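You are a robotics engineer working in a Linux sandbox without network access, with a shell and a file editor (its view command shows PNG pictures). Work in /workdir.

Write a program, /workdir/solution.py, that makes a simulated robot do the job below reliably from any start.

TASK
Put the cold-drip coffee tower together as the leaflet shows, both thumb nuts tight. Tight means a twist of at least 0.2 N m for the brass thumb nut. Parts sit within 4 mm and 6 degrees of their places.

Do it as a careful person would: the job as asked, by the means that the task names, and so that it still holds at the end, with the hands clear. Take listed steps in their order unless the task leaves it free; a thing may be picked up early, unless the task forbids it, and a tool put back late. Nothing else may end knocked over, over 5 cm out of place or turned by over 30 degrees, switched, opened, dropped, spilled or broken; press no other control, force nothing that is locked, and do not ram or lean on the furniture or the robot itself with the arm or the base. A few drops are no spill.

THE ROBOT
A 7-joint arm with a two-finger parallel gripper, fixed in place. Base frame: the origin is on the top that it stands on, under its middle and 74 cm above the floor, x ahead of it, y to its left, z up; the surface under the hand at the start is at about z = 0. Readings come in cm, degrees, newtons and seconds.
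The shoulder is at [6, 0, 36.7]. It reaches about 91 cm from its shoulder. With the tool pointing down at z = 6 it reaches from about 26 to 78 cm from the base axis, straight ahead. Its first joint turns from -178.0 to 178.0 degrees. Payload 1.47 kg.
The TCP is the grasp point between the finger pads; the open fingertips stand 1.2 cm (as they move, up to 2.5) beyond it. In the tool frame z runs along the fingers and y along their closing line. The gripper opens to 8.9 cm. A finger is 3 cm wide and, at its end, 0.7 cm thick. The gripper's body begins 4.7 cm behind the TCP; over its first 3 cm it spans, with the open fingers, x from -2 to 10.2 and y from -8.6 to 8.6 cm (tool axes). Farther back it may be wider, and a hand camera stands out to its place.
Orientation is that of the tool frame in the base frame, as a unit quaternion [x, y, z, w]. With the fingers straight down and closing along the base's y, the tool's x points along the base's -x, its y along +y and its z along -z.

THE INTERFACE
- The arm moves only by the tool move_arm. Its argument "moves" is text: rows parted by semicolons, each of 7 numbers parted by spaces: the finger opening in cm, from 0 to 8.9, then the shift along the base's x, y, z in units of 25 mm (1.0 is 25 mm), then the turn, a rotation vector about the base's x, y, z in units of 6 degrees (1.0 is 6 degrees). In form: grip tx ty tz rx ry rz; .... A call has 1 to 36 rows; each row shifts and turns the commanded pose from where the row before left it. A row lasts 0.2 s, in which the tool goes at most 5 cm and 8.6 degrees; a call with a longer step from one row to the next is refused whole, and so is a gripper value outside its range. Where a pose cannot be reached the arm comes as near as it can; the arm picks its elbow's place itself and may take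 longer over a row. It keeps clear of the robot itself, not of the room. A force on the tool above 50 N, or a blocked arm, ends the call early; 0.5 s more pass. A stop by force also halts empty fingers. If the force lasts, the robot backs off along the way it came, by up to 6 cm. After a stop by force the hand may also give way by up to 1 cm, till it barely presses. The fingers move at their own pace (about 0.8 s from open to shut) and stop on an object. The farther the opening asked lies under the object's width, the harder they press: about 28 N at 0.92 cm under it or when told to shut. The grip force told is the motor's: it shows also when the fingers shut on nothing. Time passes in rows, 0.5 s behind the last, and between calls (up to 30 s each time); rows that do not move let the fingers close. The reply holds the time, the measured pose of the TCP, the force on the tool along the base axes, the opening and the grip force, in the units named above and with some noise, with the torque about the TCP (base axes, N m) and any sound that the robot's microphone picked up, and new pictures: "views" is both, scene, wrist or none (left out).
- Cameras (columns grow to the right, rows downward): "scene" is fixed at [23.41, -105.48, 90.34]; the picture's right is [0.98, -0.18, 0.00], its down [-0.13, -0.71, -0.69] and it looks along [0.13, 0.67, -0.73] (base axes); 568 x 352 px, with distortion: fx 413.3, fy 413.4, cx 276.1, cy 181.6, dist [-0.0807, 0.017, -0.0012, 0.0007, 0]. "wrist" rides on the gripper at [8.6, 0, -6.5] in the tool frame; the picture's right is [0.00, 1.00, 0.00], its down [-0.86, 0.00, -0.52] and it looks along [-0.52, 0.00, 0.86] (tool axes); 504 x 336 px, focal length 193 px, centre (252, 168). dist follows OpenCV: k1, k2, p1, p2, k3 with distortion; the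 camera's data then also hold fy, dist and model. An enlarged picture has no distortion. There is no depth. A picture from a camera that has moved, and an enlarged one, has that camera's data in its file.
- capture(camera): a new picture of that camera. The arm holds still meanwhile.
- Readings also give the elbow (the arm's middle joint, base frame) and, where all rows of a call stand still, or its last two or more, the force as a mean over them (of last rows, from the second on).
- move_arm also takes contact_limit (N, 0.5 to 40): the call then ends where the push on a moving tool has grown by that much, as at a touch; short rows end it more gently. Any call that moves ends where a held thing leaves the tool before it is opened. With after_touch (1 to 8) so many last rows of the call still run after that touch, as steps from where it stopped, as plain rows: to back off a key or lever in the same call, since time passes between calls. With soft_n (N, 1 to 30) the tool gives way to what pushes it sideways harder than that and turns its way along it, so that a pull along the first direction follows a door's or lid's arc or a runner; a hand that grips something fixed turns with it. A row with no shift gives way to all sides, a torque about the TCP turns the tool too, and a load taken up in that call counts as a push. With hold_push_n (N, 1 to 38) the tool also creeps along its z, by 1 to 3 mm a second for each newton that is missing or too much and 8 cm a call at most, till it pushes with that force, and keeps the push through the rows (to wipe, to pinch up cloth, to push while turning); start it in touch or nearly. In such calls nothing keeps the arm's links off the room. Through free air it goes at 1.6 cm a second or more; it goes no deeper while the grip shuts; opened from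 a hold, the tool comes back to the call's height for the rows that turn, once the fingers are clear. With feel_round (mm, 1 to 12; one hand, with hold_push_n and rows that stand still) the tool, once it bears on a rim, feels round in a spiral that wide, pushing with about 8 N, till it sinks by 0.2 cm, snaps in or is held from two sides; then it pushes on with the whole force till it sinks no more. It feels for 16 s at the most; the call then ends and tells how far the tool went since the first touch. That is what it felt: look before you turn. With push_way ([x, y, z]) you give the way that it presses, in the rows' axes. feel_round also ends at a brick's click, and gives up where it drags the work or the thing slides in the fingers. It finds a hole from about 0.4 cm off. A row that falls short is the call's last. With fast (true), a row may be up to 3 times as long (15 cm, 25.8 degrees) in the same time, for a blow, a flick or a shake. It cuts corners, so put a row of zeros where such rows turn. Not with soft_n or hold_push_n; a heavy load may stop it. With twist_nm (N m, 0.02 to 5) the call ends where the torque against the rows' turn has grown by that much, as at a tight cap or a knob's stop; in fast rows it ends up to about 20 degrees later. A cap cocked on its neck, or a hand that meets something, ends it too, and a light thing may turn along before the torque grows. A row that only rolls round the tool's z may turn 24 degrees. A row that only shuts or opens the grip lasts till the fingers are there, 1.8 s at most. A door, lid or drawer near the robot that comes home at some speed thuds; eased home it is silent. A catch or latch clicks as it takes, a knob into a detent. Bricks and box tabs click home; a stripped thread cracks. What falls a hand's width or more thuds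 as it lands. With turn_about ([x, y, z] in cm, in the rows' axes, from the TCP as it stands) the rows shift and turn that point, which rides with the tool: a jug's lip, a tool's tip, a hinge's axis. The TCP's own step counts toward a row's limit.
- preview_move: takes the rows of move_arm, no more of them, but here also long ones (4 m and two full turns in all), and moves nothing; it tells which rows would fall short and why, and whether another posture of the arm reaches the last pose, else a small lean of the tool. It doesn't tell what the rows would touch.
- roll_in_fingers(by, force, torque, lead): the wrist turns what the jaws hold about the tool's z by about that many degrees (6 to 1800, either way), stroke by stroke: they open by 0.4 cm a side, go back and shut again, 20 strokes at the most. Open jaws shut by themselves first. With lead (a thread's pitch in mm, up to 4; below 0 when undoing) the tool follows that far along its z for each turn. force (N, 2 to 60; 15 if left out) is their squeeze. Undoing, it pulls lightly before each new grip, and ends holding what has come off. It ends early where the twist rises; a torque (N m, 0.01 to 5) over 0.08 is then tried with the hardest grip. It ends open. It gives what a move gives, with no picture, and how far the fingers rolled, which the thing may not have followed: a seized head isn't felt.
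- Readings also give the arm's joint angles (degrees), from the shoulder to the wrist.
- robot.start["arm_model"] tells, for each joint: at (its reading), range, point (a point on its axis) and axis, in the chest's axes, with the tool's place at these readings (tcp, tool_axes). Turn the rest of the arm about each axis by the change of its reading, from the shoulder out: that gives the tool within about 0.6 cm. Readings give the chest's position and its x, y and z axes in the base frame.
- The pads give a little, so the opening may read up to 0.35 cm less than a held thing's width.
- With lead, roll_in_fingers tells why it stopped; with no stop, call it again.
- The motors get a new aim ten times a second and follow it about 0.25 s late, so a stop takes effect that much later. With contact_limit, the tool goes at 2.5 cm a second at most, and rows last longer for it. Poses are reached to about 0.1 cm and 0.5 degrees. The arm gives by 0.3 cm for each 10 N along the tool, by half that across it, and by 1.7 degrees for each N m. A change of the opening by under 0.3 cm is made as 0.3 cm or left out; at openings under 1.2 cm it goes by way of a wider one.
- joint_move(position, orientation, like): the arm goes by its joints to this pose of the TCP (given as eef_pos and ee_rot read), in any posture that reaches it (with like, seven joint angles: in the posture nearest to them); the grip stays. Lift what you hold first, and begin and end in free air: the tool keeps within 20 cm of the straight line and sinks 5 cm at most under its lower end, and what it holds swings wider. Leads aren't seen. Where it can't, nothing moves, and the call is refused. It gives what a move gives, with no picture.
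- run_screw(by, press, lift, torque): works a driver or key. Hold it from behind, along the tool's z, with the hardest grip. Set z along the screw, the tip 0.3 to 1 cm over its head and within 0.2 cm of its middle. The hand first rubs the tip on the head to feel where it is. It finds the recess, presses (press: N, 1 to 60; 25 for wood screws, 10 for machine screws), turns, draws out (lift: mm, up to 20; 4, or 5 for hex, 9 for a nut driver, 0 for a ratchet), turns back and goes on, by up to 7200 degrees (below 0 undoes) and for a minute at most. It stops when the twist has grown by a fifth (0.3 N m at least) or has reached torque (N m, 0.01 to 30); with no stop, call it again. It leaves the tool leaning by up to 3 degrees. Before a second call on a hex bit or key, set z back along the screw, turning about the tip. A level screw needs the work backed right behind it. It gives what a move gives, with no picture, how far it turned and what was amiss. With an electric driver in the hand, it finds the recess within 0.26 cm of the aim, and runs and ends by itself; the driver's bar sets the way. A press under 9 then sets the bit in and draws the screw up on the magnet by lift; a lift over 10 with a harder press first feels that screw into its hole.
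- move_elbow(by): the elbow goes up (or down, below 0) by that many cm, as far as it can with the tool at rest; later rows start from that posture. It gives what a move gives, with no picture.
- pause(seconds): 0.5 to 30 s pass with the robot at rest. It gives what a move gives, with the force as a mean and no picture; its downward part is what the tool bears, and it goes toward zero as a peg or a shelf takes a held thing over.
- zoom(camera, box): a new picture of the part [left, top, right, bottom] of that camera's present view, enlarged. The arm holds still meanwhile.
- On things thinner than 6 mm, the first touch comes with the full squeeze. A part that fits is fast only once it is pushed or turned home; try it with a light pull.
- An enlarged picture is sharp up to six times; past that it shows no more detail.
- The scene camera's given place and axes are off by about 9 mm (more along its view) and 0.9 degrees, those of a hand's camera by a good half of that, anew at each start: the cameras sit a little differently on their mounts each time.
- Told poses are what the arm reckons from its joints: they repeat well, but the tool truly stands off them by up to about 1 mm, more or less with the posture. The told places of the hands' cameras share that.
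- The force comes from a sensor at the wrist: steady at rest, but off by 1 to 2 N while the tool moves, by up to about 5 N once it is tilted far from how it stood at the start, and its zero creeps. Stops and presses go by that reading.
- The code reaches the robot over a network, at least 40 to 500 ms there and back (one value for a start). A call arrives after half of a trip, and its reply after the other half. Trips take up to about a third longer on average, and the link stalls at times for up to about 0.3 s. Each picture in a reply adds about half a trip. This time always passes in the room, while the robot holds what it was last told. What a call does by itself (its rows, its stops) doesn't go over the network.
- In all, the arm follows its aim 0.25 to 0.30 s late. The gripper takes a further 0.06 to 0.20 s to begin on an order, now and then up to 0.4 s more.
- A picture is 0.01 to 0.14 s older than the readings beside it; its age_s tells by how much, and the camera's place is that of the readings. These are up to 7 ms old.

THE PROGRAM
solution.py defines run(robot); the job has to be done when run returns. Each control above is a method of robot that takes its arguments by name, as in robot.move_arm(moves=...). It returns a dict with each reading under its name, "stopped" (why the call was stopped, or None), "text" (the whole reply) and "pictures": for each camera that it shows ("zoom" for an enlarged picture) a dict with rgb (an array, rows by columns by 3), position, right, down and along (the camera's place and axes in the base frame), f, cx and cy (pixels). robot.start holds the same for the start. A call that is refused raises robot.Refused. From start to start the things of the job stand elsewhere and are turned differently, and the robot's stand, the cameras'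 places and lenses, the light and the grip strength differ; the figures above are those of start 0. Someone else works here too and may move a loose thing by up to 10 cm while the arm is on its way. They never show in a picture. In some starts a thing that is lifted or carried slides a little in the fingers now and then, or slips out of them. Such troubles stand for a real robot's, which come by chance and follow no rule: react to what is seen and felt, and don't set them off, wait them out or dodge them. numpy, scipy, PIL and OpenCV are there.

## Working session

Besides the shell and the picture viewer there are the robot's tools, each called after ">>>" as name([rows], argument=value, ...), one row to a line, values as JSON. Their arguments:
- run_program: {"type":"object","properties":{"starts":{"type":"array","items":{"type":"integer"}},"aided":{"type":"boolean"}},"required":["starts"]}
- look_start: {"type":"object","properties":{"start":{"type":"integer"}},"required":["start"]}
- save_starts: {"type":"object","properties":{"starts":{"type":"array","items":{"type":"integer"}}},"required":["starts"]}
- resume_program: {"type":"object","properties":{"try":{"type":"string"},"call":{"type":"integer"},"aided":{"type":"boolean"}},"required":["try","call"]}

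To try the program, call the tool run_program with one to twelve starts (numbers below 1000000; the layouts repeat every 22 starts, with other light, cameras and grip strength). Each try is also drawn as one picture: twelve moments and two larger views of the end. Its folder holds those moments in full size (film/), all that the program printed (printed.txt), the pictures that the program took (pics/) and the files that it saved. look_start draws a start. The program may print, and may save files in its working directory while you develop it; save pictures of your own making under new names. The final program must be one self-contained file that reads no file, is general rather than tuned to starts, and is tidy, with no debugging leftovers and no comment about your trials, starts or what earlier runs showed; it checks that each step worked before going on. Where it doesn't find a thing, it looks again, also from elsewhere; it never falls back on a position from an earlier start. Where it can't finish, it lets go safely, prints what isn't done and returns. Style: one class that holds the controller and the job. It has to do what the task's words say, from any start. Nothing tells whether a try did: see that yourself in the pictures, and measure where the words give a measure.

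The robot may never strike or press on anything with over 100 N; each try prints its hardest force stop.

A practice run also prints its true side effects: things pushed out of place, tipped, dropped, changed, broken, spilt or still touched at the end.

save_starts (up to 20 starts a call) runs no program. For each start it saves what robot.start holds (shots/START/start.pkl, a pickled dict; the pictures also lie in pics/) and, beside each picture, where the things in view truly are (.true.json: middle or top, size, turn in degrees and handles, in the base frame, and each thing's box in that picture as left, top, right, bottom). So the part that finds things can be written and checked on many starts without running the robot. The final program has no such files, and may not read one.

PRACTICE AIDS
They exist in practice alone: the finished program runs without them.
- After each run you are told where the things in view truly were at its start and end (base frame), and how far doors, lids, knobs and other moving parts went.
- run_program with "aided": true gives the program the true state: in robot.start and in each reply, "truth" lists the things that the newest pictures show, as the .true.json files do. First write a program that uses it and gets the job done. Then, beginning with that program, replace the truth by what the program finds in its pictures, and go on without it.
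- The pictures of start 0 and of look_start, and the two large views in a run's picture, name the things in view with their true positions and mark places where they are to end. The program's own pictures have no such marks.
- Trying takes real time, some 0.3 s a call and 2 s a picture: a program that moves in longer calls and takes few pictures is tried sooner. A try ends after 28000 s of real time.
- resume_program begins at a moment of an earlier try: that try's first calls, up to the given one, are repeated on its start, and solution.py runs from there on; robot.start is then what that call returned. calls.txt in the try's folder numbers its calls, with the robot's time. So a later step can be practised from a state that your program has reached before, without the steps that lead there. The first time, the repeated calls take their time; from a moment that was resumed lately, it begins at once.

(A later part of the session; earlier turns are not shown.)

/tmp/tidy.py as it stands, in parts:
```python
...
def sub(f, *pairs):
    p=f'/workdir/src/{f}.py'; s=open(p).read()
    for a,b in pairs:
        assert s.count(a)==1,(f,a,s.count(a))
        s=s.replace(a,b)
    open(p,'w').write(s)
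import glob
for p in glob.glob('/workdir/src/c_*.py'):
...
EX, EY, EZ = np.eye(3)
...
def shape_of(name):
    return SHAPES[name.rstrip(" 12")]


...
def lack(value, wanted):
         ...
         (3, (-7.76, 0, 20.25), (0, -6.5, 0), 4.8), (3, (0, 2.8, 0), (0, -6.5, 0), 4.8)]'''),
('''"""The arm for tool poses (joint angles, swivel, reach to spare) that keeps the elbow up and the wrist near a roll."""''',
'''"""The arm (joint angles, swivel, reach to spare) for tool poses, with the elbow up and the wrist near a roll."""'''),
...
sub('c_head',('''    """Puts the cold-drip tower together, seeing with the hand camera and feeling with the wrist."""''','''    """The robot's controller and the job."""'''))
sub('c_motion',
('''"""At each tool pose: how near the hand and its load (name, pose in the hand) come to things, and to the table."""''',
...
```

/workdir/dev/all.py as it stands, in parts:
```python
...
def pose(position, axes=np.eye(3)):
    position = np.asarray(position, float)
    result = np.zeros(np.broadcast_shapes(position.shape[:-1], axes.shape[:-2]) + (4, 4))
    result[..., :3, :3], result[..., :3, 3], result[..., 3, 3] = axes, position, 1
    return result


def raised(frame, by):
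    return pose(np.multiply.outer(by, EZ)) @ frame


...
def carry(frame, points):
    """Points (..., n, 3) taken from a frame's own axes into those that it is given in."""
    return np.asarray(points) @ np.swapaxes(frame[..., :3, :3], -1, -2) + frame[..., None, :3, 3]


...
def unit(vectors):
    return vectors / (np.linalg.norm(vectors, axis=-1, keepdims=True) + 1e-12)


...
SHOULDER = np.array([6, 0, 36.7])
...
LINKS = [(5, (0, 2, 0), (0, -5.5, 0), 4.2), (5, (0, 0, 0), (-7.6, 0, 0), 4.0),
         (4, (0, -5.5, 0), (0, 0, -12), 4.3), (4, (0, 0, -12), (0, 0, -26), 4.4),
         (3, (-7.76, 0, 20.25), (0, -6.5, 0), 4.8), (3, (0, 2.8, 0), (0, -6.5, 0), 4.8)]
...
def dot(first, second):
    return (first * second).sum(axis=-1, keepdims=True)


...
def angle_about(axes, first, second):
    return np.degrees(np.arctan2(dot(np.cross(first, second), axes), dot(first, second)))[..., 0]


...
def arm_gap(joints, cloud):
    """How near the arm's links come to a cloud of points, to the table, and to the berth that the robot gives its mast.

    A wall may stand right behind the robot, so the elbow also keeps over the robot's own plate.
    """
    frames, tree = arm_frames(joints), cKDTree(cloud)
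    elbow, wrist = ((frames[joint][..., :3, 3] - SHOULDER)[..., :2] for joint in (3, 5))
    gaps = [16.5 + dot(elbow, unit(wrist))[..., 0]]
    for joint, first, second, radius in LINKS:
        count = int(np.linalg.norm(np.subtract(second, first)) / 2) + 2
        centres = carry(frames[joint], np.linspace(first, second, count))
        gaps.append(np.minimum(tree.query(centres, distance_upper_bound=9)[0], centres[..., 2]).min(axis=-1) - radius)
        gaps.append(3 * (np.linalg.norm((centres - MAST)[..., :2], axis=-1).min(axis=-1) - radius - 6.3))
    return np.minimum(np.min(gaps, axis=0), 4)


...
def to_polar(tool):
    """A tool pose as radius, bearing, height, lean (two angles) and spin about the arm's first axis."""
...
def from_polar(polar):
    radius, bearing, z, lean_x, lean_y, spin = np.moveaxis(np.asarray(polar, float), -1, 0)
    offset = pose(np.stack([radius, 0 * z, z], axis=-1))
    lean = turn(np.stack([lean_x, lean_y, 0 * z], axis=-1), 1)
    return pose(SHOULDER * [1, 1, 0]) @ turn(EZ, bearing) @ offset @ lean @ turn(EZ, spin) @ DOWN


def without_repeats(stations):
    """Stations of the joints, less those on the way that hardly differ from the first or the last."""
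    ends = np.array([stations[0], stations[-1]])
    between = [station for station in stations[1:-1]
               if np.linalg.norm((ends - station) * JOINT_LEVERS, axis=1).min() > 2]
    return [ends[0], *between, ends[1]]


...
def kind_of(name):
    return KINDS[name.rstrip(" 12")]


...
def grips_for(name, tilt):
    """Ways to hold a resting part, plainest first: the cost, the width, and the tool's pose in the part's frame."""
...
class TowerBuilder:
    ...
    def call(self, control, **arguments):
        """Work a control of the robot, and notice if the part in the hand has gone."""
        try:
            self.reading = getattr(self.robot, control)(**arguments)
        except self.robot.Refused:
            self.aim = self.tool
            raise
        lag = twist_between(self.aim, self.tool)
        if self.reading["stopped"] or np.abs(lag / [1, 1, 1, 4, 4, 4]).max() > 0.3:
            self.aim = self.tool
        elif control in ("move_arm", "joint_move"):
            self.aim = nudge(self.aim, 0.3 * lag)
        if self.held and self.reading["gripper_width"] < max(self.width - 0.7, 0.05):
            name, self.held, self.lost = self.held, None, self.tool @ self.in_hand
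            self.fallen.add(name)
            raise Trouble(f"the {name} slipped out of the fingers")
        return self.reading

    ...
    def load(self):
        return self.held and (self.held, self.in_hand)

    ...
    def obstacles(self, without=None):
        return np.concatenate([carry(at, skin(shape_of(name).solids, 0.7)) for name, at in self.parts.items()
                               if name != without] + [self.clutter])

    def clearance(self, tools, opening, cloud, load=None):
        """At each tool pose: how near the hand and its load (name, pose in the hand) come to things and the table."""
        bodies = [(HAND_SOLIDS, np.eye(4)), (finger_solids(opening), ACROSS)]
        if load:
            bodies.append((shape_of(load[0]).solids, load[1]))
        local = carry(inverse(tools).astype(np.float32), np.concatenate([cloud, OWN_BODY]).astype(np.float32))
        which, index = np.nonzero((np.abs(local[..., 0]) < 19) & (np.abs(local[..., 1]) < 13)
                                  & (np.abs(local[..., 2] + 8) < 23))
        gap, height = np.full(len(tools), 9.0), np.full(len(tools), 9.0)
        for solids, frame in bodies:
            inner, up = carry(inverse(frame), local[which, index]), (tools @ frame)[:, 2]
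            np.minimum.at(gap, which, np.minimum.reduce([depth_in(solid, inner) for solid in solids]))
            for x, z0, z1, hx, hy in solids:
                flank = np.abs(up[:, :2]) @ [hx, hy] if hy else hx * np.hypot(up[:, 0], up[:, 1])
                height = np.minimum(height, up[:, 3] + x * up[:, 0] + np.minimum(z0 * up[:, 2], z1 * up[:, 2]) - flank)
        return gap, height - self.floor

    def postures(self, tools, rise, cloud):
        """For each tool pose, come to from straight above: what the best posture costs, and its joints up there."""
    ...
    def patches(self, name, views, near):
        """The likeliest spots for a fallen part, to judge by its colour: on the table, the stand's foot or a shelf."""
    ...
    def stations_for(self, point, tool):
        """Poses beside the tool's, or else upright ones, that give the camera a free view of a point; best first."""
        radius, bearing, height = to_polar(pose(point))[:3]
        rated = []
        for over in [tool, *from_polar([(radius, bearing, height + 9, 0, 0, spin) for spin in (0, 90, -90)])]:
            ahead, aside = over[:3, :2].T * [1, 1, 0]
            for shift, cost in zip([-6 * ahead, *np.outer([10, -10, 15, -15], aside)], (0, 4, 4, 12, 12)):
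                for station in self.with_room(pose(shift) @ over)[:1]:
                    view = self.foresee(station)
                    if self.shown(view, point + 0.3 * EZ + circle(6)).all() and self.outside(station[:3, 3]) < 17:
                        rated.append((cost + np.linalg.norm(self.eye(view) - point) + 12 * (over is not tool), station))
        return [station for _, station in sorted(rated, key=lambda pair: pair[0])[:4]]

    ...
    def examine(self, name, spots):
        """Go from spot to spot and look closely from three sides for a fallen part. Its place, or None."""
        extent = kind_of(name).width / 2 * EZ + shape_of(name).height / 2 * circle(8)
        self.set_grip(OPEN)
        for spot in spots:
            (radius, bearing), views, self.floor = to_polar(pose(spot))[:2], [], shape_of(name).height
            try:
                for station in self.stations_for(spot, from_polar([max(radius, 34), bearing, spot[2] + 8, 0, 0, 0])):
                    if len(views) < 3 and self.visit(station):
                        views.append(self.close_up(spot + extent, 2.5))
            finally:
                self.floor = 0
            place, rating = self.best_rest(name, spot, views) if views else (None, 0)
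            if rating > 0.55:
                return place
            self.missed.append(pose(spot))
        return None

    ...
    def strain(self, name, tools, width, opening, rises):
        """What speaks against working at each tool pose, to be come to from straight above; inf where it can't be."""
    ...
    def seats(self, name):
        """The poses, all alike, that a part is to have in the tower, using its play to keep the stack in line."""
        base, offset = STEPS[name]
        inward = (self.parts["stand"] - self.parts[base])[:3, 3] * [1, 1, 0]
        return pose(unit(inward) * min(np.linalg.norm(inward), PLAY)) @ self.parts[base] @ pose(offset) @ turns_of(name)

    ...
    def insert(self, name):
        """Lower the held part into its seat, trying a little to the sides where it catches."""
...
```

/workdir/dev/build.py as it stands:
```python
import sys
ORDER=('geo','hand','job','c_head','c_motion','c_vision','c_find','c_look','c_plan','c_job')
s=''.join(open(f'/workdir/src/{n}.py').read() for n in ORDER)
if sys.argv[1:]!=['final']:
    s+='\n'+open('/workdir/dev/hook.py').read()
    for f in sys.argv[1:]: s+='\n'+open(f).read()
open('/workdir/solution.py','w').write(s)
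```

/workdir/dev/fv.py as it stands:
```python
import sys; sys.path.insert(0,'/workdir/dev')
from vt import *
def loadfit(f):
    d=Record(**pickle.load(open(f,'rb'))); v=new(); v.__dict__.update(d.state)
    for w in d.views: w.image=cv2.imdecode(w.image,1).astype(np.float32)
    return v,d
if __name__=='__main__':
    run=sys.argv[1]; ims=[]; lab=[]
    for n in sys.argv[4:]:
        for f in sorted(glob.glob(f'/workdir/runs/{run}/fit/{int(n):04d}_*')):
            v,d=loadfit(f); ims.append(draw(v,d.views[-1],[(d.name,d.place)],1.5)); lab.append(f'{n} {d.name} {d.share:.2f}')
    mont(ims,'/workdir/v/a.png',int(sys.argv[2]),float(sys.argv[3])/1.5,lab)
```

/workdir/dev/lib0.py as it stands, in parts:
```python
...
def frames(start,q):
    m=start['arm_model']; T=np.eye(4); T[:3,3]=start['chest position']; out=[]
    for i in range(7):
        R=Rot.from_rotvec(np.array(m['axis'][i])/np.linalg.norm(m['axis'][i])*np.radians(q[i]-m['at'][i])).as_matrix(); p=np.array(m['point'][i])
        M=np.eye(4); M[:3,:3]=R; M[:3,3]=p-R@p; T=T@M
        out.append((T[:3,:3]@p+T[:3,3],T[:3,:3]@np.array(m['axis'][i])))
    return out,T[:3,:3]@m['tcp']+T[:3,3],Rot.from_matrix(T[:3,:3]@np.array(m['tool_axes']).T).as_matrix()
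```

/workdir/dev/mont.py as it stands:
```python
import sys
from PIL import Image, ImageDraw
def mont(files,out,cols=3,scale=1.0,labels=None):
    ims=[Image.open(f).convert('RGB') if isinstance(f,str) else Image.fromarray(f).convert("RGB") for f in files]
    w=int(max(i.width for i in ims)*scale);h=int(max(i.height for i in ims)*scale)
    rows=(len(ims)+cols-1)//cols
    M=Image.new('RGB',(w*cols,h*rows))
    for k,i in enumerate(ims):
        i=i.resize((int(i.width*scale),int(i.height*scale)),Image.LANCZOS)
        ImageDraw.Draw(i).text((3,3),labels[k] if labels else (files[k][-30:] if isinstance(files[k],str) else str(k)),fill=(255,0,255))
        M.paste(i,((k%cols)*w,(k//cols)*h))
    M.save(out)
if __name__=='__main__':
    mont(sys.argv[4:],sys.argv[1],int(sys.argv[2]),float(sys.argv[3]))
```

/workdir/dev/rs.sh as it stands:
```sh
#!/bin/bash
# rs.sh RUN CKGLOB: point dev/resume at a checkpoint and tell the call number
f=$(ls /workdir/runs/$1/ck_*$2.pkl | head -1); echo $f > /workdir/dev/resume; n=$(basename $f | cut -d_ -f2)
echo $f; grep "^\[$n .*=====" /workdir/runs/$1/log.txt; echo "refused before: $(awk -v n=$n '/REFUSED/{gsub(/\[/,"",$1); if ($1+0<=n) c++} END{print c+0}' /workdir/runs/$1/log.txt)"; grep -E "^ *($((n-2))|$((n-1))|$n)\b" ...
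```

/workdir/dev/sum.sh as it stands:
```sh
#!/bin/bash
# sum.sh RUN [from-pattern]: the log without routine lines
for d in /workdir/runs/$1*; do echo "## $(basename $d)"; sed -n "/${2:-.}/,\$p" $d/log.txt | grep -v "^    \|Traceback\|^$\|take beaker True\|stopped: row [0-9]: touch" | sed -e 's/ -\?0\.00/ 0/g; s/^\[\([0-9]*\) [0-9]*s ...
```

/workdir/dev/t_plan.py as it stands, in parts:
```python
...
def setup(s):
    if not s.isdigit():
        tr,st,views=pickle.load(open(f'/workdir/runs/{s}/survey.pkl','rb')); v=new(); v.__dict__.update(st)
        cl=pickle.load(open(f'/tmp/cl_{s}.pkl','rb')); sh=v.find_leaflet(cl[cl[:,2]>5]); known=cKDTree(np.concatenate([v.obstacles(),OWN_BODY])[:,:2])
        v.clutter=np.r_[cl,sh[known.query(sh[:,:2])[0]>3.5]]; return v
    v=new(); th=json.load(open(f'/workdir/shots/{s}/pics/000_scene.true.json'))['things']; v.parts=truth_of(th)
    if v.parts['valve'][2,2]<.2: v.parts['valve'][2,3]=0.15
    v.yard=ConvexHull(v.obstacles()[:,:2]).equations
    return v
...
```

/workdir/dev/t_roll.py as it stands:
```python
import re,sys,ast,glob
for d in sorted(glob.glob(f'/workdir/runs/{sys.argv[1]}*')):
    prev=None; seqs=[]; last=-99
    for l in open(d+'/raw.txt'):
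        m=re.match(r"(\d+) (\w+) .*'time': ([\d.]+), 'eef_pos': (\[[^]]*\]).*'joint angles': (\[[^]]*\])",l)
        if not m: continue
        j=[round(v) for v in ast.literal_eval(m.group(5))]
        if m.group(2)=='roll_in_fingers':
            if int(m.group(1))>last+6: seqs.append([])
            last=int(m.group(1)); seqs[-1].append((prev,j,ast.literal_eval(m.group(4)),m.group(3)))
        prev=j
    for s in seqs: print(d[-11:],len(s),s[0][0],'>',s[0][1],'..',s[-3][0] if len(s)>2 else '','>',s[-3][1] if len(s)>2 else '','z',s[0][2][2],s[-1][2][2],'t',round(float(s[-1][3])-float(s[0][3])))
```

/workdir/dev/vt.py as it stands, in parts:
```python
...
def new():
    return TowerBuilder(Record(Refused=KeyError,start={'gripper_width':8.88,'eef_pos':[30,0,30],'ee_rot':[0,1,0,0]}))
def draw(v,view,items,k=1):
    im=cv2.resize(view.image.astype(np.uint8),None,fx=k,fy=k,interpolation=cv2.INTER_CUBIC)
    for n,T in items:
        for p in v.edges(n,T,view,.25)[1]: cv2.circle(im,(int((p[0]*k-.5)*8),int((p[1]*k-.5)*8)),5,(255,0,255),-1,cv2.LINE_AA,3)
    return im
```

```bash
cd /workdir; ls shots | tr '\n' ' '; grep -n "def angle_about" -A6 src/geo.py; grep -n "def lack" -A3 src/geo.py; export OMP_NUM_THREADS=1; (timeout 560 python3 dev/t_plan.py 0 1 2 3 4 5 6 7 8 9 10 > /tmp/pa0.txt 2>&1 &) ; sleep 2; timeout 560 python3 dev/t_plan.py 11 12 13 36 15 16 17 18 19 20 21 > /tmp/pa1.txt 2>&1; sleep 5; grep -c start /tmp/pa0.txt /tmp/pa1.txt; tail -3 /tmp/pa1.txt
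```

```text
0 1 10 11 12 13 15 16 17 18 19 2 3 4 5 6 7 8 9 146:def lack(value, wanted):
147-    return np.maximum(wanted - value, 0)
148-
149-
/tmp/pa0.txt:2
/tmp/pa1.txt:3
    v=new(); th=json.load(open(f'/workdir/shots/{s}/pics/000_scene.true.json'))['things']; v.parts=truth_of(th)
                          ~~~~^^^^^^^^^^^^^^^^^^^^^^^^^^^^^^^^^^^^^^^^^^^^^^^^
FileNotFoundError: [Errno 2] No such file or directory: '/workdir/shots/36/pics/000_scene.true.json'
```

```bash
cd /workdir; tail -5 /tmp/pa0.txt; cat /tmp/pa1.txt | head; pgrep -f t_plan; grep -n "def angle_about" -A6 src/*.py; ls /tmp/cl_*.pkl | wc -l; ls runs/03[347]*/survey.pkl | wc -l
```

```text
  dark shelf  4.6 pick [35 -55 3 -0 -0 10] w5.6 grip [2.6 0.0 2.4]
start 1 7 9 s
  beaker DETOUR(inf) 0.5 pick [74 25 6 -4 -9 -23] w5.8 grip [-0.1 0.0 6.2]
  beaker  1.0 pick [65 30 6 -0 -0 0] w5.8 grip [0.0 0.0 5.9]
start 2 6 6 s
start 11 8 6 s
  cup  8.9 pick [76 28 7 -41 -44 -43] w5.0 grip [-0.4 0.0 6.9]
start 12 5 7 s
start 13 11 13 s
  valve  13.0 pick [43 42 3 -10 -1 -83] w2.2 grip [-1.5 -0.0 9.6]
Traceback (most recent call last):
  File "/workdir/dev/t_plan.py", line 18, in <module>
    v=setup(s); out=[]; t0=time.time()
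  File "/workdir/dev/t_plan.py", line 9, in setup
    v=new(); th=json.load(open(f'/workdir/shots/{s}/pics/000_scene.true.json'))['things']; v.parts=truth_of(th)
10403
10405
src/hand.py:53:def angle_about(axes, first, second):
src/hand.py-54-    return np.degrees(np.arctan2(dot(np.cross(first, second), axes), dot(first, second)))[..., 0]
src/hand.py-55-
src/hand.py-56-
src/hand.py-57-def elbow_for(flange, along, pivot):
src/hand.py-58-    """The arm whose sixth axis is pivot, with the elbow as little swivelled from straight up as that allows."""
src/hand.py-59-    wrist = flange + 7.6 * np.cross(pivot, along)
21
23
```

```bash
cd /workdir; pkill -f t_plan; python3 - <<'E'
p='/workdir/dev/t_plan.py'; s=open(p).read()
a=s.index("        tr,st,views=pickle.load"); b=s.index("    v=new(); th=json")
s=s[:a]+"        v=new(); v.__dict__.update(pickle.load(open(glob.glob(f'/workdir/runs/{s}/ck_*_survey.pkl')[0],'rb'))[1]); return v\n"+s[b:]
open(p,'w').write(s)
E
cat > dev/planall.sh <<'E'
#!/bin/bash
cd /workdir; export OMP_NUM_THREADS=1; L=($(ls -d runs/03[347]* | xargs -n1 basename))
python3 dev/t_plan.py ${L[@]:0:12} > /tmp/$1_0.txt 2>&1 & sleep 3; python3 dev/t_plan.py ${L[@]:12} > /tmp/$1_1.txt 2>&1; wait; cat /tmp/$1_[01].txt | sed 's/ [0-9]* [0-9]* s$//' > /tmp/$1.txt
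E
chmod +x dev/planall.sh; time dev/planall.sh base; wc -l /tmp/base.txt
```

```text
61 /tmp/base.txt
real	4m1.292s
user	7m17.548s
sys	0m10.307s
```

```bash
cd /workdir; cat > /tmp/e2.py <<'E'
exec(open('/tmp/tidy.py').read().split('import glob')[0])
sub('hand',('''    A wall may stand right behind the robot, so the elbow also keeps over the robot's own plate.
''','''    A wall may stand right behind the robot, squarely or at a slant, so the elbow also keeps near the first axis.
'''),('''    elbow, wrist = ((frames[joint][..., :3, 3] - SHOULDER)[..., :2] for joint in (3, 5))
    gaps = [16.5 + dot(elbow, unit(wrist))[..., 0]]
''','''    axle, wrist = ((carry(frames[joint], ends) - SHOULDER) * [1, 1, 0] for joint, *ends, _ in (LINKS[-1], LINKS[0]))
    slant = np.abs(angle_about(EZ, -wrist.mean(axis=-2, keepdims=True), axle))
    gaps = [17.8 - (np.linalg.norm(axle, axis=-1) * np.cos(np.radians(lack(45, slant)))).max(axis=-1)]
'''))
E
python3 /tmp/e2.py; time dev/planall.sh new; diff /tmp/base.txt /tmp/new.txt
```

```text
real	3m43.589s
user	6m43.102s
sys	0m10.342s
```

```bash
cd /workdir; python3 - <<'E'
import sys; sys.path.insert(0,'/workdir/dev')
from vt import *
v=new(); v.__dict__.update(pickle.load(open('/workdir/runs/037_start36/ck_331_nut2.pkl','rb'))[1]); n='nut 2'
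nut=kind_of(n); tools=raised(v.seats(n),nut.thread)@grips_for(n,0)[0].pose; c=v.strain(n,tools,2.7,3.9,(0,4)); print(c.min(),np.round(v.postures(tools[c.argmin()][None],4,v.obstacles())[1]))
for j in ([16.7,-39.8,-22.4,159.7,-16.7,59.3,59.4],[6.8,-41.6,-11.7,155.2,-8.3,66,-2.8],[-6,-36,0,160,0,56,0],[-12,-37,6,161,4,56,31]): print(arm_gap(np.array([j],float),v.obstacles()))
E
python3 dev/build.py; dev/rs.sh 037_start32 nut1 | head -1
```

```text
2.8836373176025347 [[ -6. -41.   0. 155.   0.  65.   2.]]
[-0.44372996]
[-0.38124855]
[3.28812135]
[1.30185287]
/workdir/runs/037_start32/ck_237_nut1.pkl
```

>>> resume_program(try="037_start32", call=237)

```text
start 32: the program ran to its end; ended at 1438 s after 375 calls; force stops 0; side effects: none; picture: runs/039_start32/film.png
truly, at the start (base frame, cm): coffee tower stand middle [45.8, 17.1, 12.1], turned 16.0 degrees; clear beaker middle [53.6, 35.2, 3.4], turned 10.0 degrees; dark shelf middle [73.8, 23.0, 0.7], turned -21.0 degrees; amber grounds cup middle [71.2, 33.5, 3.7], turned 13.0 degrees; coffee filter middle [65.8, 7.0, 3.0], turned 17.0 degrees; pale shelf middle [20.8, 14.4, 0.7], turned -180.0 degrees; blue water tank middle [42.3, 33.1, 4.6], turned -85.0 degrees; wooden tank lid middle [8.9, 34.9, 1.0], turned 16.0 degrees; brass drip valve middle [38.4, 41.6, 0.7], turned 52.0 degrees; brass thumb nut middle [67.9, 41.9, 0.8], turned -17.0 degrees; brass thumb nut middle [29.9, 35.1, 0.8], turned 44.0 degrees; wooden valve holder middle [22.0, 39.5, 2.0], turned -175.0 degrees
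truly, at the end (base frame, cm): coffee tower stand middle [45.8, 17.2, 12.1], turned 16.0 degrees; clear beaker middle [45.9, 17.1, 5.8], turned 26.0 degrees; dark shelf middle [45.9, 17.2, 12.1], turned 16.0 degrees; amber grounds cup middle [45.9, 17.1, 13.9], turned -19.0 degrees; pale shelf middle [45.9, 17.1, 22.1], turned 16.0 degrees; blue water tank middle [45.8, 17.1, 24.8], turned -105.0 degrees; wooden tank lid middle [45.8, 17.0, 29.7], turned -89.0 degrees; brass drip valve middle [45.8, 17.0, 27.8], turned -35.0 degrees; brass thumb nut middle [52.3, 19.0, 23.6], turned -56.0 degrees; brass thumb nut middle [39.3, 15.3, 23.6], turned 17.0 degrees
The tower is together and both nuts are tight.
```

```bash
cd /workdir; N=60 W=150 dev/sum.sh 039 | sed 's/\(90.0 \)\{3,\}/90x /g'; python3 dev/t_roll.py 039; dev/rs.sh 037_start38 tank
```

```text
## 039_start32
237=nut1 90x 1.0T 45.0 354=nut2 
374 inspect stand True q0.69 [-0.03 0 0.08]
398 insert tries 2
90x 10.0T 45.0 485=tank 530=lid 565=valve 
608 REFUSED joint_move [36 25 -0 87 0 37 0] from [39 43 2 54 -34 140 -36]
612 END ['beaker', 'dark shelf', 'cup', 'filter', 'pale shelf', 'nut 1', 'nut 2', 'tank', 'lid', 'valve'] t 1437.6
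039_start32 26 [28, -15, -3, 144, -1, 52, -47] > [16, -15, 8, 144, 3, 52, 40] .. [20, -15, 5, 144, 1, 51, -49] > [9, -16, 16, 144, 5, 51, 38] z 26.43 25.99 t 338
039_start32 26 [18, 10, 4, 116, -1, 54, -50] > [24, 10, -2, 116, 0, 54, 39] .. [8, 10, 14, 116, -3, 54, -48] > [15, 10, 7, 116, -1, 53, 40] z 26.43 25.76 t 336
/workdir/runs/037_start38/ck_403_tank.pkl
[403 1520s] ===== tank t 945.0
refused before: 0
401 943.6 s move_arm
402 945.0 s pause
403 945.3 s zoom
```

>>> resume_program(try="037_start38", call=403)

```text
start 38: the program ran to its end; ended at 1261 s after 230 calls; force stops 0; side effects: none; picture: runs/040_start38/film.png
truly, at the start (base frame, cm): coffee tower stand middle [53.6, 25.5, 12.1], turned -85.0 degrees; clear beaker middle [82.0, 36.6, 3.4], turned 175.0 degrees; dark shelf middle [72.6, 24.5, 0.7], turned -160.0 degrees; amber grounds cup middle [50.8, 41.5, 3.7], turned -9.0 degrees; coffee filter middle [54.1, 7.8, 3.0], turned 10.0 degrees; pale shelf middle [31.4, 9.6, 0.7], turned -163.0 degrees; blue water tank middle [12.1, 27.6, 4.6], turned -174.0 degrees; wooden tank lid middle [24.4, 25.2, 1.0], turned 9.0 degrees; brass drip valve middle [35.2, 22.2, 0.7], turned 53.0 degrees; brass thumb nut middle [41.9, 41.0, 0.8], turned 9.0 degrees; brass thumb nut middle [62.5, 41.4, 0.8], turned 31.0 degrees; wooden valve holder middle [22.0, 39.5, 2.0], turned -175.0 degrees
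truly, at the end (base frame, cm): coffee tower stand middle [53.6, 25.4, 12.1], turned -86.0 degrees; clear beaker middle [53.6, 25.5, 5.8], turned 79.0 degrees; dark shelf middle [53.6, 25.5, 12.1], turned -86.0 degrees; amber grounds cup middle [53.6, 25.5, 13.9], turned -90.0 degrees; coffee filter middle [53.7, 25.5, 16.2], turned 68.0 degrees; pale shelf middle [53.6, 25.4, 22.1], turned -86.0 degrees; blue water tank middle [53.7, 25.5, 24.8], turned 138.0 degrees; wooden tank lid middle [53.6, 25.4, 29.7], turned 30.0 degrees; brass drip valve middle [53.6, 25.4, 27.8], turned 7.0 degrees; brass thumb nut middle [54.1, 18.6, 23.6], turned -6.0 degrees; brass thumb nut middle [53.1, 32.2, 23.6], turned 107.0 degrees
Trying again: the tank slipped out of the fingers.
Trying again: the tank was not found.
The tower is together and both nuts are tight.
```

```bash
cd /workdir; N=60 W=150 dev/sum.sh 040 | sed 's/\(90.0 \)\{3,\}/90x /g'
```

```text
## 040_start38
403=tank 
418   stopped: row 8: the held thing left the tool [12.11, 27.66, 14.5]
418 TROUBLE the tank slipped out of the fingers [12 28 14]
430 patches [12 29 0] [20 44 0] [25 44 0]
446 patches [13 28 0] [44 31 0] [6 44 0]
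487 patches [13 28 0] [24 33 0] [45 21 0]
488 TROUBLE the tank was not found [1 31 38]
515 relocate tank [12.3 27.5 0.0] tilt 0
550=lid 596=valve 
633 END ['beaker', 'dark shelf', 'cup', 'filter', 'pale shelf', 'nut 1', 'nut 2', 'tank', 'lid', 'valve'] t 1261.1
```

```bash
cd /workdir; cat > /tmp/e3.py <<'E'
exec(open('/tmp/tidy.py').read().split('import glob')[0])
sub('c_motion',('gap, height = np.full(len(tools), 9.0), np.full(len(tools), 9.0)','gap, height = np.full(len(tools), 9.0), np.full(len(tools), np.inf)'))
E
python3 /tmp/e3.py; cat dev/x_drop2.py; python3 - <<'E'
import sys; sys.path.insert(0,'/workdir/dev')
from fv import *
v,d=loadfit('/workdir/runs/037_start38/patch_0478_tank.pkl'); v.floor=9.2
v.reading={'gripper_width':8.88,'eef_pos':[30,20,30],'ee_rot':[0,1,0,0],'joint angles':[30,0,0,120,0,60,0]}
print(np.round(v.patches('tank',d.views,d.near)))
for spot in np.array([[16,15,0.],[12,28,0],[20,44,0],[44,30,0]]):
    r,b=to_polar(pose(spot))[:2]; print(spot,[np.round(to_polar(s)[[0,1,2,5]]).tolist() for s in v.stations_for(spot,from_polar([max(r,34),b,8,0,0,0]))])
E
```

```text
# experiment: let each part fall once
_take=TowerBuilder.take; _dropped=set()
def _take2(s,name,plan):
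    r=_take(s,name,plan)
    if r and name not in _dropped and name in ('filter','nut 1','lid'):
        _dropped.add(name); rng=np.random.default_rng(int(abs(s.tool[0,3])*1000))
        place=s.free_places(name,s.measure_held(),np.eye(4))[0]; h,t=rng.uniform(5,12),rng.uniform(0,60)
        for k in range(6):
            tool=raised(place,h+3*k)@turn(EZ,rng.uniform(0,360))@turn(EY,t)@inverse(s.in_hand)
            if len(s.with_room(tool)) and s.reach(s.with_room(tool)[0]): break
        s.rest(); at=s.tool@s.in_hand; w=s.width; s.held=None; s.set_grip(w+1.5); s.call('pause',seconds=3); s.robot.capture(camera='scene')
        ts=[t for t in s.robot.truth if _NAMES.get(t['name'])==name.rstrip(' 12') and t['centre'][2]<20]
        s.robot.say('DROP',name,_f(at[:3,3],0),f'tilt {tilt_of(at):.0f} ->',[(t['centre'],t.get('tilt',0)) for t in ts])
        s.lost=at; s.fallen.add(name); raise Trouble('dropped')
    return r
TowerBuilder.take=_take2
[[16. 15.  0.]
 [12. 29.  0.]
 [44. 30.  0.]]
[16. 15.  0.] [[28.0, 56.0, 14.0, 0.0], [19.0, 38.0, 13.0, 108.0], [19.0, 75.0, 15.0, -108.0], [35.0, 73.0, 14.0, -16.0]]
[12. 28.  0.] [[28.0, 78.0, 14.0, 0.0], [35.0, 94.0, 14.0, -16.0], [35.0, 62.0, 14.0, 16.0], [29.0, 90.0, 13.0, -102.0]]
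[20. 44.  0.] [[40.0, 72.0, 14.0, 0.0], [47.0, 85.0, 14.0, -12.0], [47.0, 60.0, 14.0, 12.0], [40.0, 72.0, 13.0, 0.0]]
[44. 30.  0.] [[42.0, 38.0, 18.0, -0.0], [49.0, 50.0, 14.0, -12.0], [49.0, 45.0, 13.0, -97.0], [42.0, 38.0, 19.0, -0.0]]
```

```bash
cd /workdir; cat > /tmp/e4.py <<'E'
exec(open('/tmp/tidy.py').read().split('import glob')[0])
sub('c_look',('''        radius, bearing, height = to_polar(pose(point))[:3]
        rated = []
        for over in [tool, *from_polar([(radius, bearing, height + 9, 0, 0, spin) for spin in (0, 90, -90)])]:
''','''        rated = []
        for over in [tool, *(upright_over(point + 9 * EZ, spin) for spin in (0, 90, -90))]:
'''),
('''            (radius, bearing), views, self.floor = to_polar(pose(spot))[:2], [], shape_of(name).height
            try:
                for station in self.stations_for(spot, from_polar([max(radius, 34), bearing, spot[2] + 8, 0, 0, 0])):
''','''            views, self.floor = [], shape_of(name).height
            try:
                for station in self.stations_for(spot, upright_over(spot + 8 * EZ, 0)):
'''))
sub('hand',('''def without_repeats(''','''def upright_over(point, spin):
    """The tool pointing down at a point, or as near to it as the arm can fold."""
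    radius, bearing, height = to_polar(pose(point))[:3]
    return from_polar([max(radius, 34), bearing, height, 0, 0, spin])


def without_repeats('''))
E
python3 /tmp/e4.py; sed "s/('filter','nut 1','lid')/('beaker','cup','tank')/; s/h,t=rng.uniform(5,12),rng.uniform(0,60)/h,t=rng.uniform(3,6),rng.uniform(30,60)/" dev/x_drop2.py > dev/x_drop3.py; python3 dev/build.py dev/x_drop3.py; python3 dev/undefined.py
```

```text
undefined set()
unused top {'run'}
unused methods set()
unknown self. set()
```

>>> run_program(starts=[31,38,5,12], aided=true)

```text
start 31: the program ran to its end; ended at 3020 s after 1612 calls; force stops 0; side effects: drip tank broken; picture: runs/041_start31/film.png
truly, at the start (base frame, cm): coffee tower stand middle [45.6, 26.0, 12.1], turned -176.0 degrees; clear beaker middle [84.6, 26.3, 3.4], turned -32.0 degrees; dark shelf middle [65.4, 20.4, 0.7], turned -53.0 degrees; amber grounds cup middle [72.5, 37.1, 3.7], turned 24.0 degrees; coffee filter middle [47.5, 40.2, 3.0], turned 13.0 degrees; pale shelf middle [22.9, 24.1, 0.7], turned 178.0 degrees; blue water tank middle [33.6, 44.7, 4.6], turned 3.0 degrees; wooden tank lid middle [10.4, 40.8, 1.0], turned 23.0 degrees; brass drip valve middle [26.3, 34.8, 0.7], turned 131.0 degrees; brass thumb nut middle [41.4, 14.1, 0.8], turned 41.0 degrees; brass thumb nut middle [50.5, 12.3, 0.8], turned -30.0 degrees; wooden valve holder middle [22.0, 39.5, 2.0], turned -175.0 degrees
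truly, at the end (base frame, cm): coffee tower stand middle [45.6, 26.0, 12.1], turned -176.0 degrees; clear beaker middle [45.7, 26.0, 5.8], turned 149.0 degrees; dark shelf middle [45.7, 26.0, 12.1], turned 3.0 degrees; amber grounds cup middle [45.6, 26.0, 13.9], turned 97.0 degrees; coffee filter middle [45.6, 26.0, 16.2], turned -8.0 degrees; pale shelf middle [45.6, 26.0, 22.1], turned -177.0 degrees; blue water tank middle [483.4, 95.8, -6069.8], turned 29.0 degrees; wooden tank lid middle [10.4, 40.8, 1.0], turned 23.0 degrees; brass drip valve middle [26.3, 34.8, 0.7], turned 131.0 degrees; brass thumb nut middle [52.4, 26.4, 23.6], turned 26.0 degrees; brass thumb nut middle [38.8, 25.6, 23.6], turned -58.0 degrees
Trying again: dropped.
Trying again: the dark shelf can't be put in its seat as it is held.
Trying again: dropped.
Trying again: the tank slipped out of the fingers.
Trying again: the tank was not found.
Trying again: the tank was not found.
Trying again: the tank was not found.
Trying again: the tank was not found.
Trying again: the tank was not found.
Trying again: the tank was not found.
Trying again: the tank was not found.
Giving up: the tank could not be fitted.
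Not done: tank, lid, valve.

start 38: the program ran to its end; ended at 3131 s after 1690 calls; force stops 0; side effects: none; picture: runs/041_start38/film.png
truly, at the start (base frame, cm): coffee tower stand middle [53.6, 25.5, 12.1], turned -85.0 degrees; clear beaker middle [82.0, 36.6, 3.4], turned 175.0 degrees; dark shelf middle [72.6, 24.5, 0.7], turned -160.0 degrees; amber grounds cup middle [50.8, 41.5, 3.7], turned -9.0 degrees; coffee filter middle [54.1, 7.8, 3.0], turned 10.0 degrees; pale shelf middle [31.4, 9.6, 0.7], turned -163.0 degrees; blue water tank middle [12.1, 27.6, 4.6], turned -174.0 degrees; wooden tank lid middle [24.4, 25.2, 1.0], turned 9.0 degrees; brass drip valve middle [35.2, 22.2, 0.7], turned 53.0 degrees; brass thumb nut middle [41.9, 41.0, 0.8], turned 9.0 degrees; brass thumb nut middle [62.5, 41.4, 0.8], turned 31.0 degrees; wooden valve holder middle [22.0, 39.5, 2.0], turned -175.0 degrees
truly, at the end (base frame, cm): coffee tower stand middle [53.6, 25.4, 12.1], turned -86.0 degrees; clear beaker middle [53.7, 25.5, 5.8], turned 177.0 degrees; dark shelf middle [53.6, 25.5, 12.1], turned -86.0 degrees; amber grounds cup middle [53.7, 25.5, 13.9], turned -168.0 degrees; coffee filter middle [53.7, 25.4, 16.2], turned 44.0 degrees; pale shelf middle [53.7, 25.5, 22.1], turned -86.0 degrees; blue water tank middle [41.2, 29.6, 2.8], turned 23.0 degrees; wooden tank lid middle [24.4, 25.2, 1.0], turned 9.0 degrees; brass drip valve middle [35.2, 22.2, 0.7], turned 53.0 degrees; brass thumb nut middle [54.1, 18.6, 23.6], turned -19.0 degrees; brass thumb nut middle [53.1, 32.2, 23.6], turned 125.0 degrees
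Trying again: dropped.
Trying again: dropped.
Trying again: the cup slipped out of the fingers.
Trying again: the nut 2 slipped out of the fingers.
Trying again: dropped.
Trying again: the tank was not found.
Trying again: the tank was not found.
Trying again: the tank was not found.
Trying again: the tank was not found.
Trying again: the tank was not found.
Trying again: the tank was not found.
Trying again: the tank was not found.
Giving up: the tank could not be fitted.
Not done: tank, lid, valve.

start 5: the program ran to its end; ended at 1668 s after 875 calls; force stops 0; side effects: none; picture: runs/041_start5/film.png
truly, at the start (base frame, cm): coffee tower stand middle [44.4, -18.5, 12.1], turned -40.0 degrees; clear beaker middle [60.3, -13.2, 3.4], turned 36.0 degrees; dark shelf middle [67.7, -41.4, 0.7], turned 110.0 degrees; amber grounds cup middle [76.6, -21.6, 3.7], turned 116.0 degrees; coffee filter middle [54.6, 0.6, 3.0], turned -117.0 degrees; pale shelf middle [21.9, 2.0, 0.7], turned 118.0 degrees; blue water tank middle [48.4, 4.3, 4.6], turned 45.0 degrees; wooden tank lid middle [26.1, 18.9, 1.0], turned -145.0 degrees; brass drip valve middle [45.7, -3.2, 0.8], turned 88.0 degrees; brass thumb nut middle [52.1, -10.9, 0.8], turned 164.0 degrees; brass thumb nut middle [67.0, -8.8, 0.8], turned -111.0 degrees; wooden valve holder middle [37.6, 4.1, 2.0], turned 131.0 degrees
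truly, at the end (base frame, cm): 
Trying again: dropped.
Trying again: dropped.
Trying again: dropped.
The tower is together and both nuts are tight.

start 12: the program ran to its end; ended at 1957 s after 1025 calls; force stops 0; side effects: none; picture: runs/041_start12/film.png
truly, at the start (base frame, cm): coffee tower stand middle [10.4, -28.1, 12.1], turned 6.0 degrees; clear beaker middle [37.0, -28.5, 3.4], turned -97.0 degrees; dark shelf middle [14.5, -58.4, 0.7], turned 71.0 degrees; amber grounds cup middle [18.3, -42.6, 3.7], turned -176.0 degrees; coffee filter middle [27.8, -52.3, 3.0], turned 62.0 degrees; pale shelf middle [26.5, -21.4, 0.7], turned -91.0 degrees; blue water tank middle [31.0, -6.5, 4.6], turned -91.0 degrees; wooden tank lid middle [27.4, 10.2, 1.0], turned -151.0 degrees; brass drip valve middle [35.6, -14.7, 0.7], turned 70.0 degrees; brass thumb nut middle [34.3, -20.9, 0.8], turned -37.0 degrees; brass thumb nut middle [33.8, -40.5, 0.8], turned -78.0 degrees
truly, at the end (base frame, cm): coffee tower stand middle [10.4, -28.0, 12.1], turned 7.0 degrees; clear beaker middle [10.4, -28.1, 5.8], turned 102.0 degrees; dark shelf middle [10.4, -28.1, 12.1], turned 7.0 degrees; amber grounds cup middle [10.4, -28.0, 13.9], turned -92.0 degrees; pale shelf middle [10.4, -28.1, 22.1], turned -173.0 degrees; blue water tank middle [10.5, -28.1, 24.8], turned 99.0 degrees; wooden tank lid middle [10.5, -28.1, 29.7], turned -178.0 degrees; brass drip valve middle [10.5, -28.1, 27.8], turned 178.0 degrees; brass thumb nut middle [3.7, -28.8, 23.6], turned -119.0 degrees; brass thumb nut middle [17.2, -27.3, 23.6], turned -2.0 degrees; leaflet middle [-4.6, -69.1, 13.3], turned 90.0 degrees
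Trying again: dropped.
Trying again: dropped.
Trying again: dropped.
The tower is together and both nuts are tight.
```

```bash
cd /workdir; N=40 W=150 dev/sum.sh 041 | sed 's/\(90.0 \)\{3,\}/90x /g'
```

```text
## 041_start12
68 survey lens [-0.22 -0.11 -0.92 -0.08 0.23 -0.08] missing set() clutter 1451
68=beaker 
93 DROP beaker [36 -32 9] tilt 56 -> [([36.5, -31.3, 3.4], 0)]
93 TROUBLE dropped [37 -27 12]
106 patches [37 -31 0] [44 -12 0] [44 -43 0]
116 best_rest beaker q0.90 tilt 0 views 3
116 relocate beaker [36.6 -31.2 0.0] tilt 0
148=darkshelf 184=cup 
206 DROP cup [18 -44 6] tilt 41 -> [([18.8, -51.2, 2.7], 68)]
206 TROUBLE dropped [19 -48 11]
219 patches [20 -51 0] [11 -33 2] [16 -19 0]
229 best_rest cup q0.70 tilt 68 views 3
229 relocate cup [18.9 -47.8 1.3] tilt 68
236 inspect cup True q0.55 [0.05 0 -0.21]
241 inspect cup False q0.51 [0.00 0 0] TRUTH-ERR [-1.0 -0.1 0.0] tilt -1
242 take cup False F0.1
249 inspect cup False q0.47 [0.00 0 0] TRUTH-ERR [-1.0 -0.1 0.0] tilt -1
262 patches [21 -51 0] [3 -27 13] [10 -33 2]
272 best_rest cup q0.68 tilt 68 views 3
272 relocate cup [19.5 -47.8 1.3] tilt 68
272 take cup False F0.0
279 inspect cup True q0.56 [0.05 0 -0.46]
284 inspect cup False q0.48 [0.00 0 0] TRUTH-ERR [-0.0 -0.4 0.0] tilt -1
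285 take cup False F0.2
292 inspect cup True q0.56 [-0.05 0.32 3.57]
297 inspect cup False q0.55 [0.00 0 0]
298 take cup False F0.0
305 inspect cup True q0.65 [-0.05 -0.02 0.77]
310 inspect cup False q0.51 [0.00 0 0]
311 take cup False F0.1
318 inspect cup True q0.61 [0.01 0.02 -0.22]
323 inspect cup False q0.43 [0.00 0 0] TRUTH-ERR [-1.0 -0.9 0.0] tilt 0
324 take cup False F0.1
332 inspect cup False q0.55 [0.00 0 0] TRUTH-ERR [-1.0 -0.9 0.0] tilt 0
345 patches [22 -49 0] [3 -27 13] [11 -33 2]
355 best_rest cup q0.69 tilt 68 views 3
355 relocate cup [20.0 -46.7 1.3] tilt 68
355 take cup False F0.1
362 inspect cup False q0.51 [0.00 0 0]
375 patches [22 -49 0] [3 -27 13] [11 -33 2]
## 041_start31
52 reach FAILED [31 110 38 -0 0 -0]
52 reach FAILED [31 110 44 -0 0 -0]
57 survey lens [-0.71 0.58 0.64 -0.23 0.48 0.42] missing set() clutter 1134
57=beaker 
57 choose_grasp beaker cost inf 1s 
81 DROP beaker [58 40 5] tilt 43 -> [([58.9, 40.2, 3.4], 0)]
81 TROUBLE dropped [54 39 10]
93 patches [59 42 0] [71 44 0] [47 44 0]
103 best_rest beaker q0.85 tilt 0 views 3
103 relocate beaker [58.9 40.2 0.0] tilt 0
137=darkshelf 
161 measure_held q0.91 [0.01 0.02 0.70 0 6.69 0] w5.6
161 TROUBLE the dark shelf can't be put in its seat as it is held [48 36 30]
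168 measure_held q0.91 [0.09 -0.03 0.38 0 3.80 0] w5.6
170   stopped: row 8: touch [66.63, 16.78, 2.83]
172 put_aside dark shelf at [60 15 0]
221 review dark shelf True q0.70 [0.14 0.16 0.21 -0.13 -1.48 0.26]
221=cup 
240 REFUSED joint_move [6 68 -1 49 45 85 57] from [29 71 1 40 -2 60 6]
245   SOUND thud
247 DROP cup [66 28 10] tilt 58 -> [([63.7, 32.1, 2.5], 90)]
247 TROUBLE dropped [68 23 14]
260 patches [64 33 0] [30 26 1] [52 13 0]
271 best_rest cup q0.56 tilt 90 views 3
271 relocate cup [65.3 28.8 2.5] tilt 90
276 inspect cup False q0.41 [0.00 0 0]
289 patches [64 33 0] [30 25 1] [52 13 0]
300 best_rest cup q0.55 tilt 90 views 3
300 relocate cup [65.3 28.8 2.5] tilt 90
300 take cup False F0.0
305 inspect cup False q0.46 [0.00 0 0]
318 patches [64 32 0] [30 25 1] [52 13 0]
329 best_rest cup q0.56 tilt 90 views 3
329 relocate cup [65.3 28.8 2.5] tilt 90
329 take cup False F0.0
336 inspect cup False q0.44 [0.00 0 0]
350 patches [64 33 0] [30 25 1] [52 13 0]
361 best_rest cup q0.57 tilt 90 views 3
361 relocate cup [65.3 28.8 2.5] tilt 90
361 take cup False F0.0
## 041_start38
55 survey lens [0.27 0.28 0.28 -0.51 -0.35 0.05] missing set() clutter 1264
55 choose_grasp beaker cost 7.2 1s pick [84 26 6 9 -49 10] w5.8 grip [-0.3 0.0 6.4]
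55=beaker 
55 choose_grasp beaker cost inf 1s 
55 choose_grasp beaker cost 7.2 1s pick [84 26 6 9 -49 10] w5.8 grip [-0.3 0.0 6.4]
83 DROP beaker [34 34 5] tilt 37 -> [([34.9, 33.7, 3.4], 0)]
83 TROUBLE dropped [37 35 11]
95 patches [31 44 0] [46 44 0] [35 34 0]
105 best_rest beaker q0.27 tilt 90 views 3
114 best_rest beaker q0.27 tilt 90 views 3
123 best_rest beaker q0.89 tilt 0 views 3
123 relocate beaker [34.8 33.8 0.0] tilt 0
154=darkshelf 
179 measure_held q0.95 [-0.02 -0.01 0.83 0 8.49 0] w5.59
195=cup 
217   SOUND thud
219 DROP cup [34 33 28] tilt 54 -> [([38.7, 31.2, 2.5], 90)]
219 TROUBLE dropped [39 33 32]
232 patches [39 32 0] [59 29 2] [60 28 0]
244 best_rest cup q0.61 tilt 90 views 3
244 relocate cup [36.3 34.0 2.5] tilt 90
244 choose_grasp cup cost 9.1 8s pick [45 41 5 40 -11 94] w5.0 grip [-2.1 -0.0 6.0]
251 inspect cup False q0.49 [0.00 0 0]
264 patches [39 32 0] [58 28 2] [57 32 2]
275 best_rest cup q0.61 tilt 90 views 3
275 relocate cup [36.3 34.0 2.5] tilt 90
275 take cup False F0.1
275 choose_grasp cup cost 10.7 7s pick [45 41 4 30 -11 -87] w5.0 grip [-1.5 0.0 6.1]
291   stopped: row 8: the held thing left the tool [40.03, 29.05, 10.33]
291 TROUBLE the cup slipped out of the fingers [40 29 10]
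303 patches [43 29 0] [58 28 2] [59 49 0]
315 best_rest cup q0.56 tilt 90 views 3
315 relocate cup [39.3 32.5 2.5] tilt 90
315 choose_grasp cup cost 13.4 5s pick [46 37 4 20 -12 92] w5.0 grip [-1.4 -0.0 6.1]
315 choose_grasp cup cost 7.0 4s pick [46 37 4 20 -12 -89] w5.0 grip [-1.4 0.0 5.5]
339 measure_held q0.82 [-0.01 0 0.10 0 1.96 0] w4.96
341   stopped: row 7: touch [38.67, 30.34, 5.54]
343 put_aside cup at [45 41 0]
379=filter 414=paleshelf 453=nut1 90x 1.0T 45.0 575=nut2 
591   stopped: row 6: the held thing left the tool [62.28, 41.53, 7.83]
## 041_start5
59 survey lens [0.24 0.20 -0.89 -0.48 -0.08 0.23] missing set() clutter 1300
59=beaker 
82   SOUND thud
84 DROP beaker [64 -23 21] tilt 54 -> [([69.9, -20.0, 2.9], 90)]
84 TROUBLE dropped [61 -25 24]
97 patches [71 -20 0] [65 -4 0] [73 -11 0]
107 best_rest beaker q0.77 tilt 90 views 3
107 relocate beaker [73.3 -18.8 2.9] tilt 90
131 measure_held q0.54 [-0.04 0.01 0.07 0 -0.22 0] w5.76 TRUTH-ERR [-0.0 0.0 -0.2] tilt -180
138 measure_held q0.50 [0.10 -0.01 -0.06 0 -0.10 0] w5.76 TRUTH-ERR [-0.1 0.2 -0.3] tilt -180
142 measure_held q0.50 [-0.01 0 0.01 0 -0.06 0] w5.76 TRUTH-ERR [-0.1 0.2 -0.3] tilt -180
147 review beaker True q0.56 [-0.04 0.22 -0.21 0.39 0.05 0] TRUTH-ERR [0.1 0.2 -0.2] tilt -180
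147=darkshelf 
147 choose_grasp dark shelf cost 12.2 3s pick [78 -36 3 -17 -25 -34] w5.6 grip [4.3 0.0 2.9]
172 put_aside dark shelf at [65 -30 0]
210=cup 
234 DROP cup [68 -20 5] tilt 41 -> [([67.2, -20.9, 3.7], 0)]
234 TROUBLE dropped [64 -22 11]
247 patches [67 -21 0] [80 -11 0] [88 -19 0]
257 best_rest cup q0.86 tilt 0 views 3
257 relocate cup [67.2 -20.8 0.0] tilt 0
290=filter 
313 measure_held q0.92 [-0.01 0 0.01 0 -0.02 0] w1.36 TRUTH-ERR [-14.9 -15.1 26.7] tilt 0
318 measure_held q0.91 [0.01 0 -0.02 0 0.02 0] w1.36 TRUTH-ERR [-10.3 -19.0 18.3] tilt 0
321 measure_held q0.91 [0.00 0 0 0 0.04 0] w1.36 TRUTH-ERR [-10.3 -19.1 18.3] tilt 0
326=paleshelf 360=nut1 90x 10.0T 45.0 481=nut2 90x 10.0T 45.0 602=tank 
628 DROP tank [60 -4 6] tilt 37 -> [([51.2, -1.1, 2.9], 90)]
628 TROUBLE dropped [56 -3 12]
643 patches [50 0 0] [64 -1 0] [71 -8 0]
655 best_rest tank q0.63 tilt 90 views 3
655 relocate tank [55.5 -2.6 2.9] tilt 90
660 inspect tank False q0.54 [0.00 0 0]
672 patches [50 -0 0] [63 -0 0] [36 -19 2]
683 best_rest tank q0.60 tilt 90 views 3
683 relocate tank [55.5 -2.6 2.9] tilt 90
683 take tank False F0.1
691 inspect tank False q0.49 [0.00 0 0]
704 patches [50 -0 0] [63 -0 0] [36 -19 2]
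715 best_rest tank q0.63 tilt 90 views 3
715 relocate tank [55.5 -2.6 2.9] tilt 90
```

```bash
cd /workdir; cat > /tmp/r1.py <<'E'
import sys; sys.path.insert(0,'/workdir/dev')
from fv import *
ims=[];lab=[]
for f in sys.argv[1:]:
    v,d=loadfit(glob.glob('/workdir/runs/'+f+'*')[0])
    for w in d.views: ims.append(draw(v,w,[(d.name,d.place)],1.5)); lab.append(f[-20:])
mont(ims,'/workdir/v/a.png',3,0.56,lab)
E
rm -f v/a.png; python3 /tmp/r1.py 041_start5/rest_0107 041_start5/rest_0655 041_start31/rest_0271 041_start12/rest_0229
```

```text
(no output)
```

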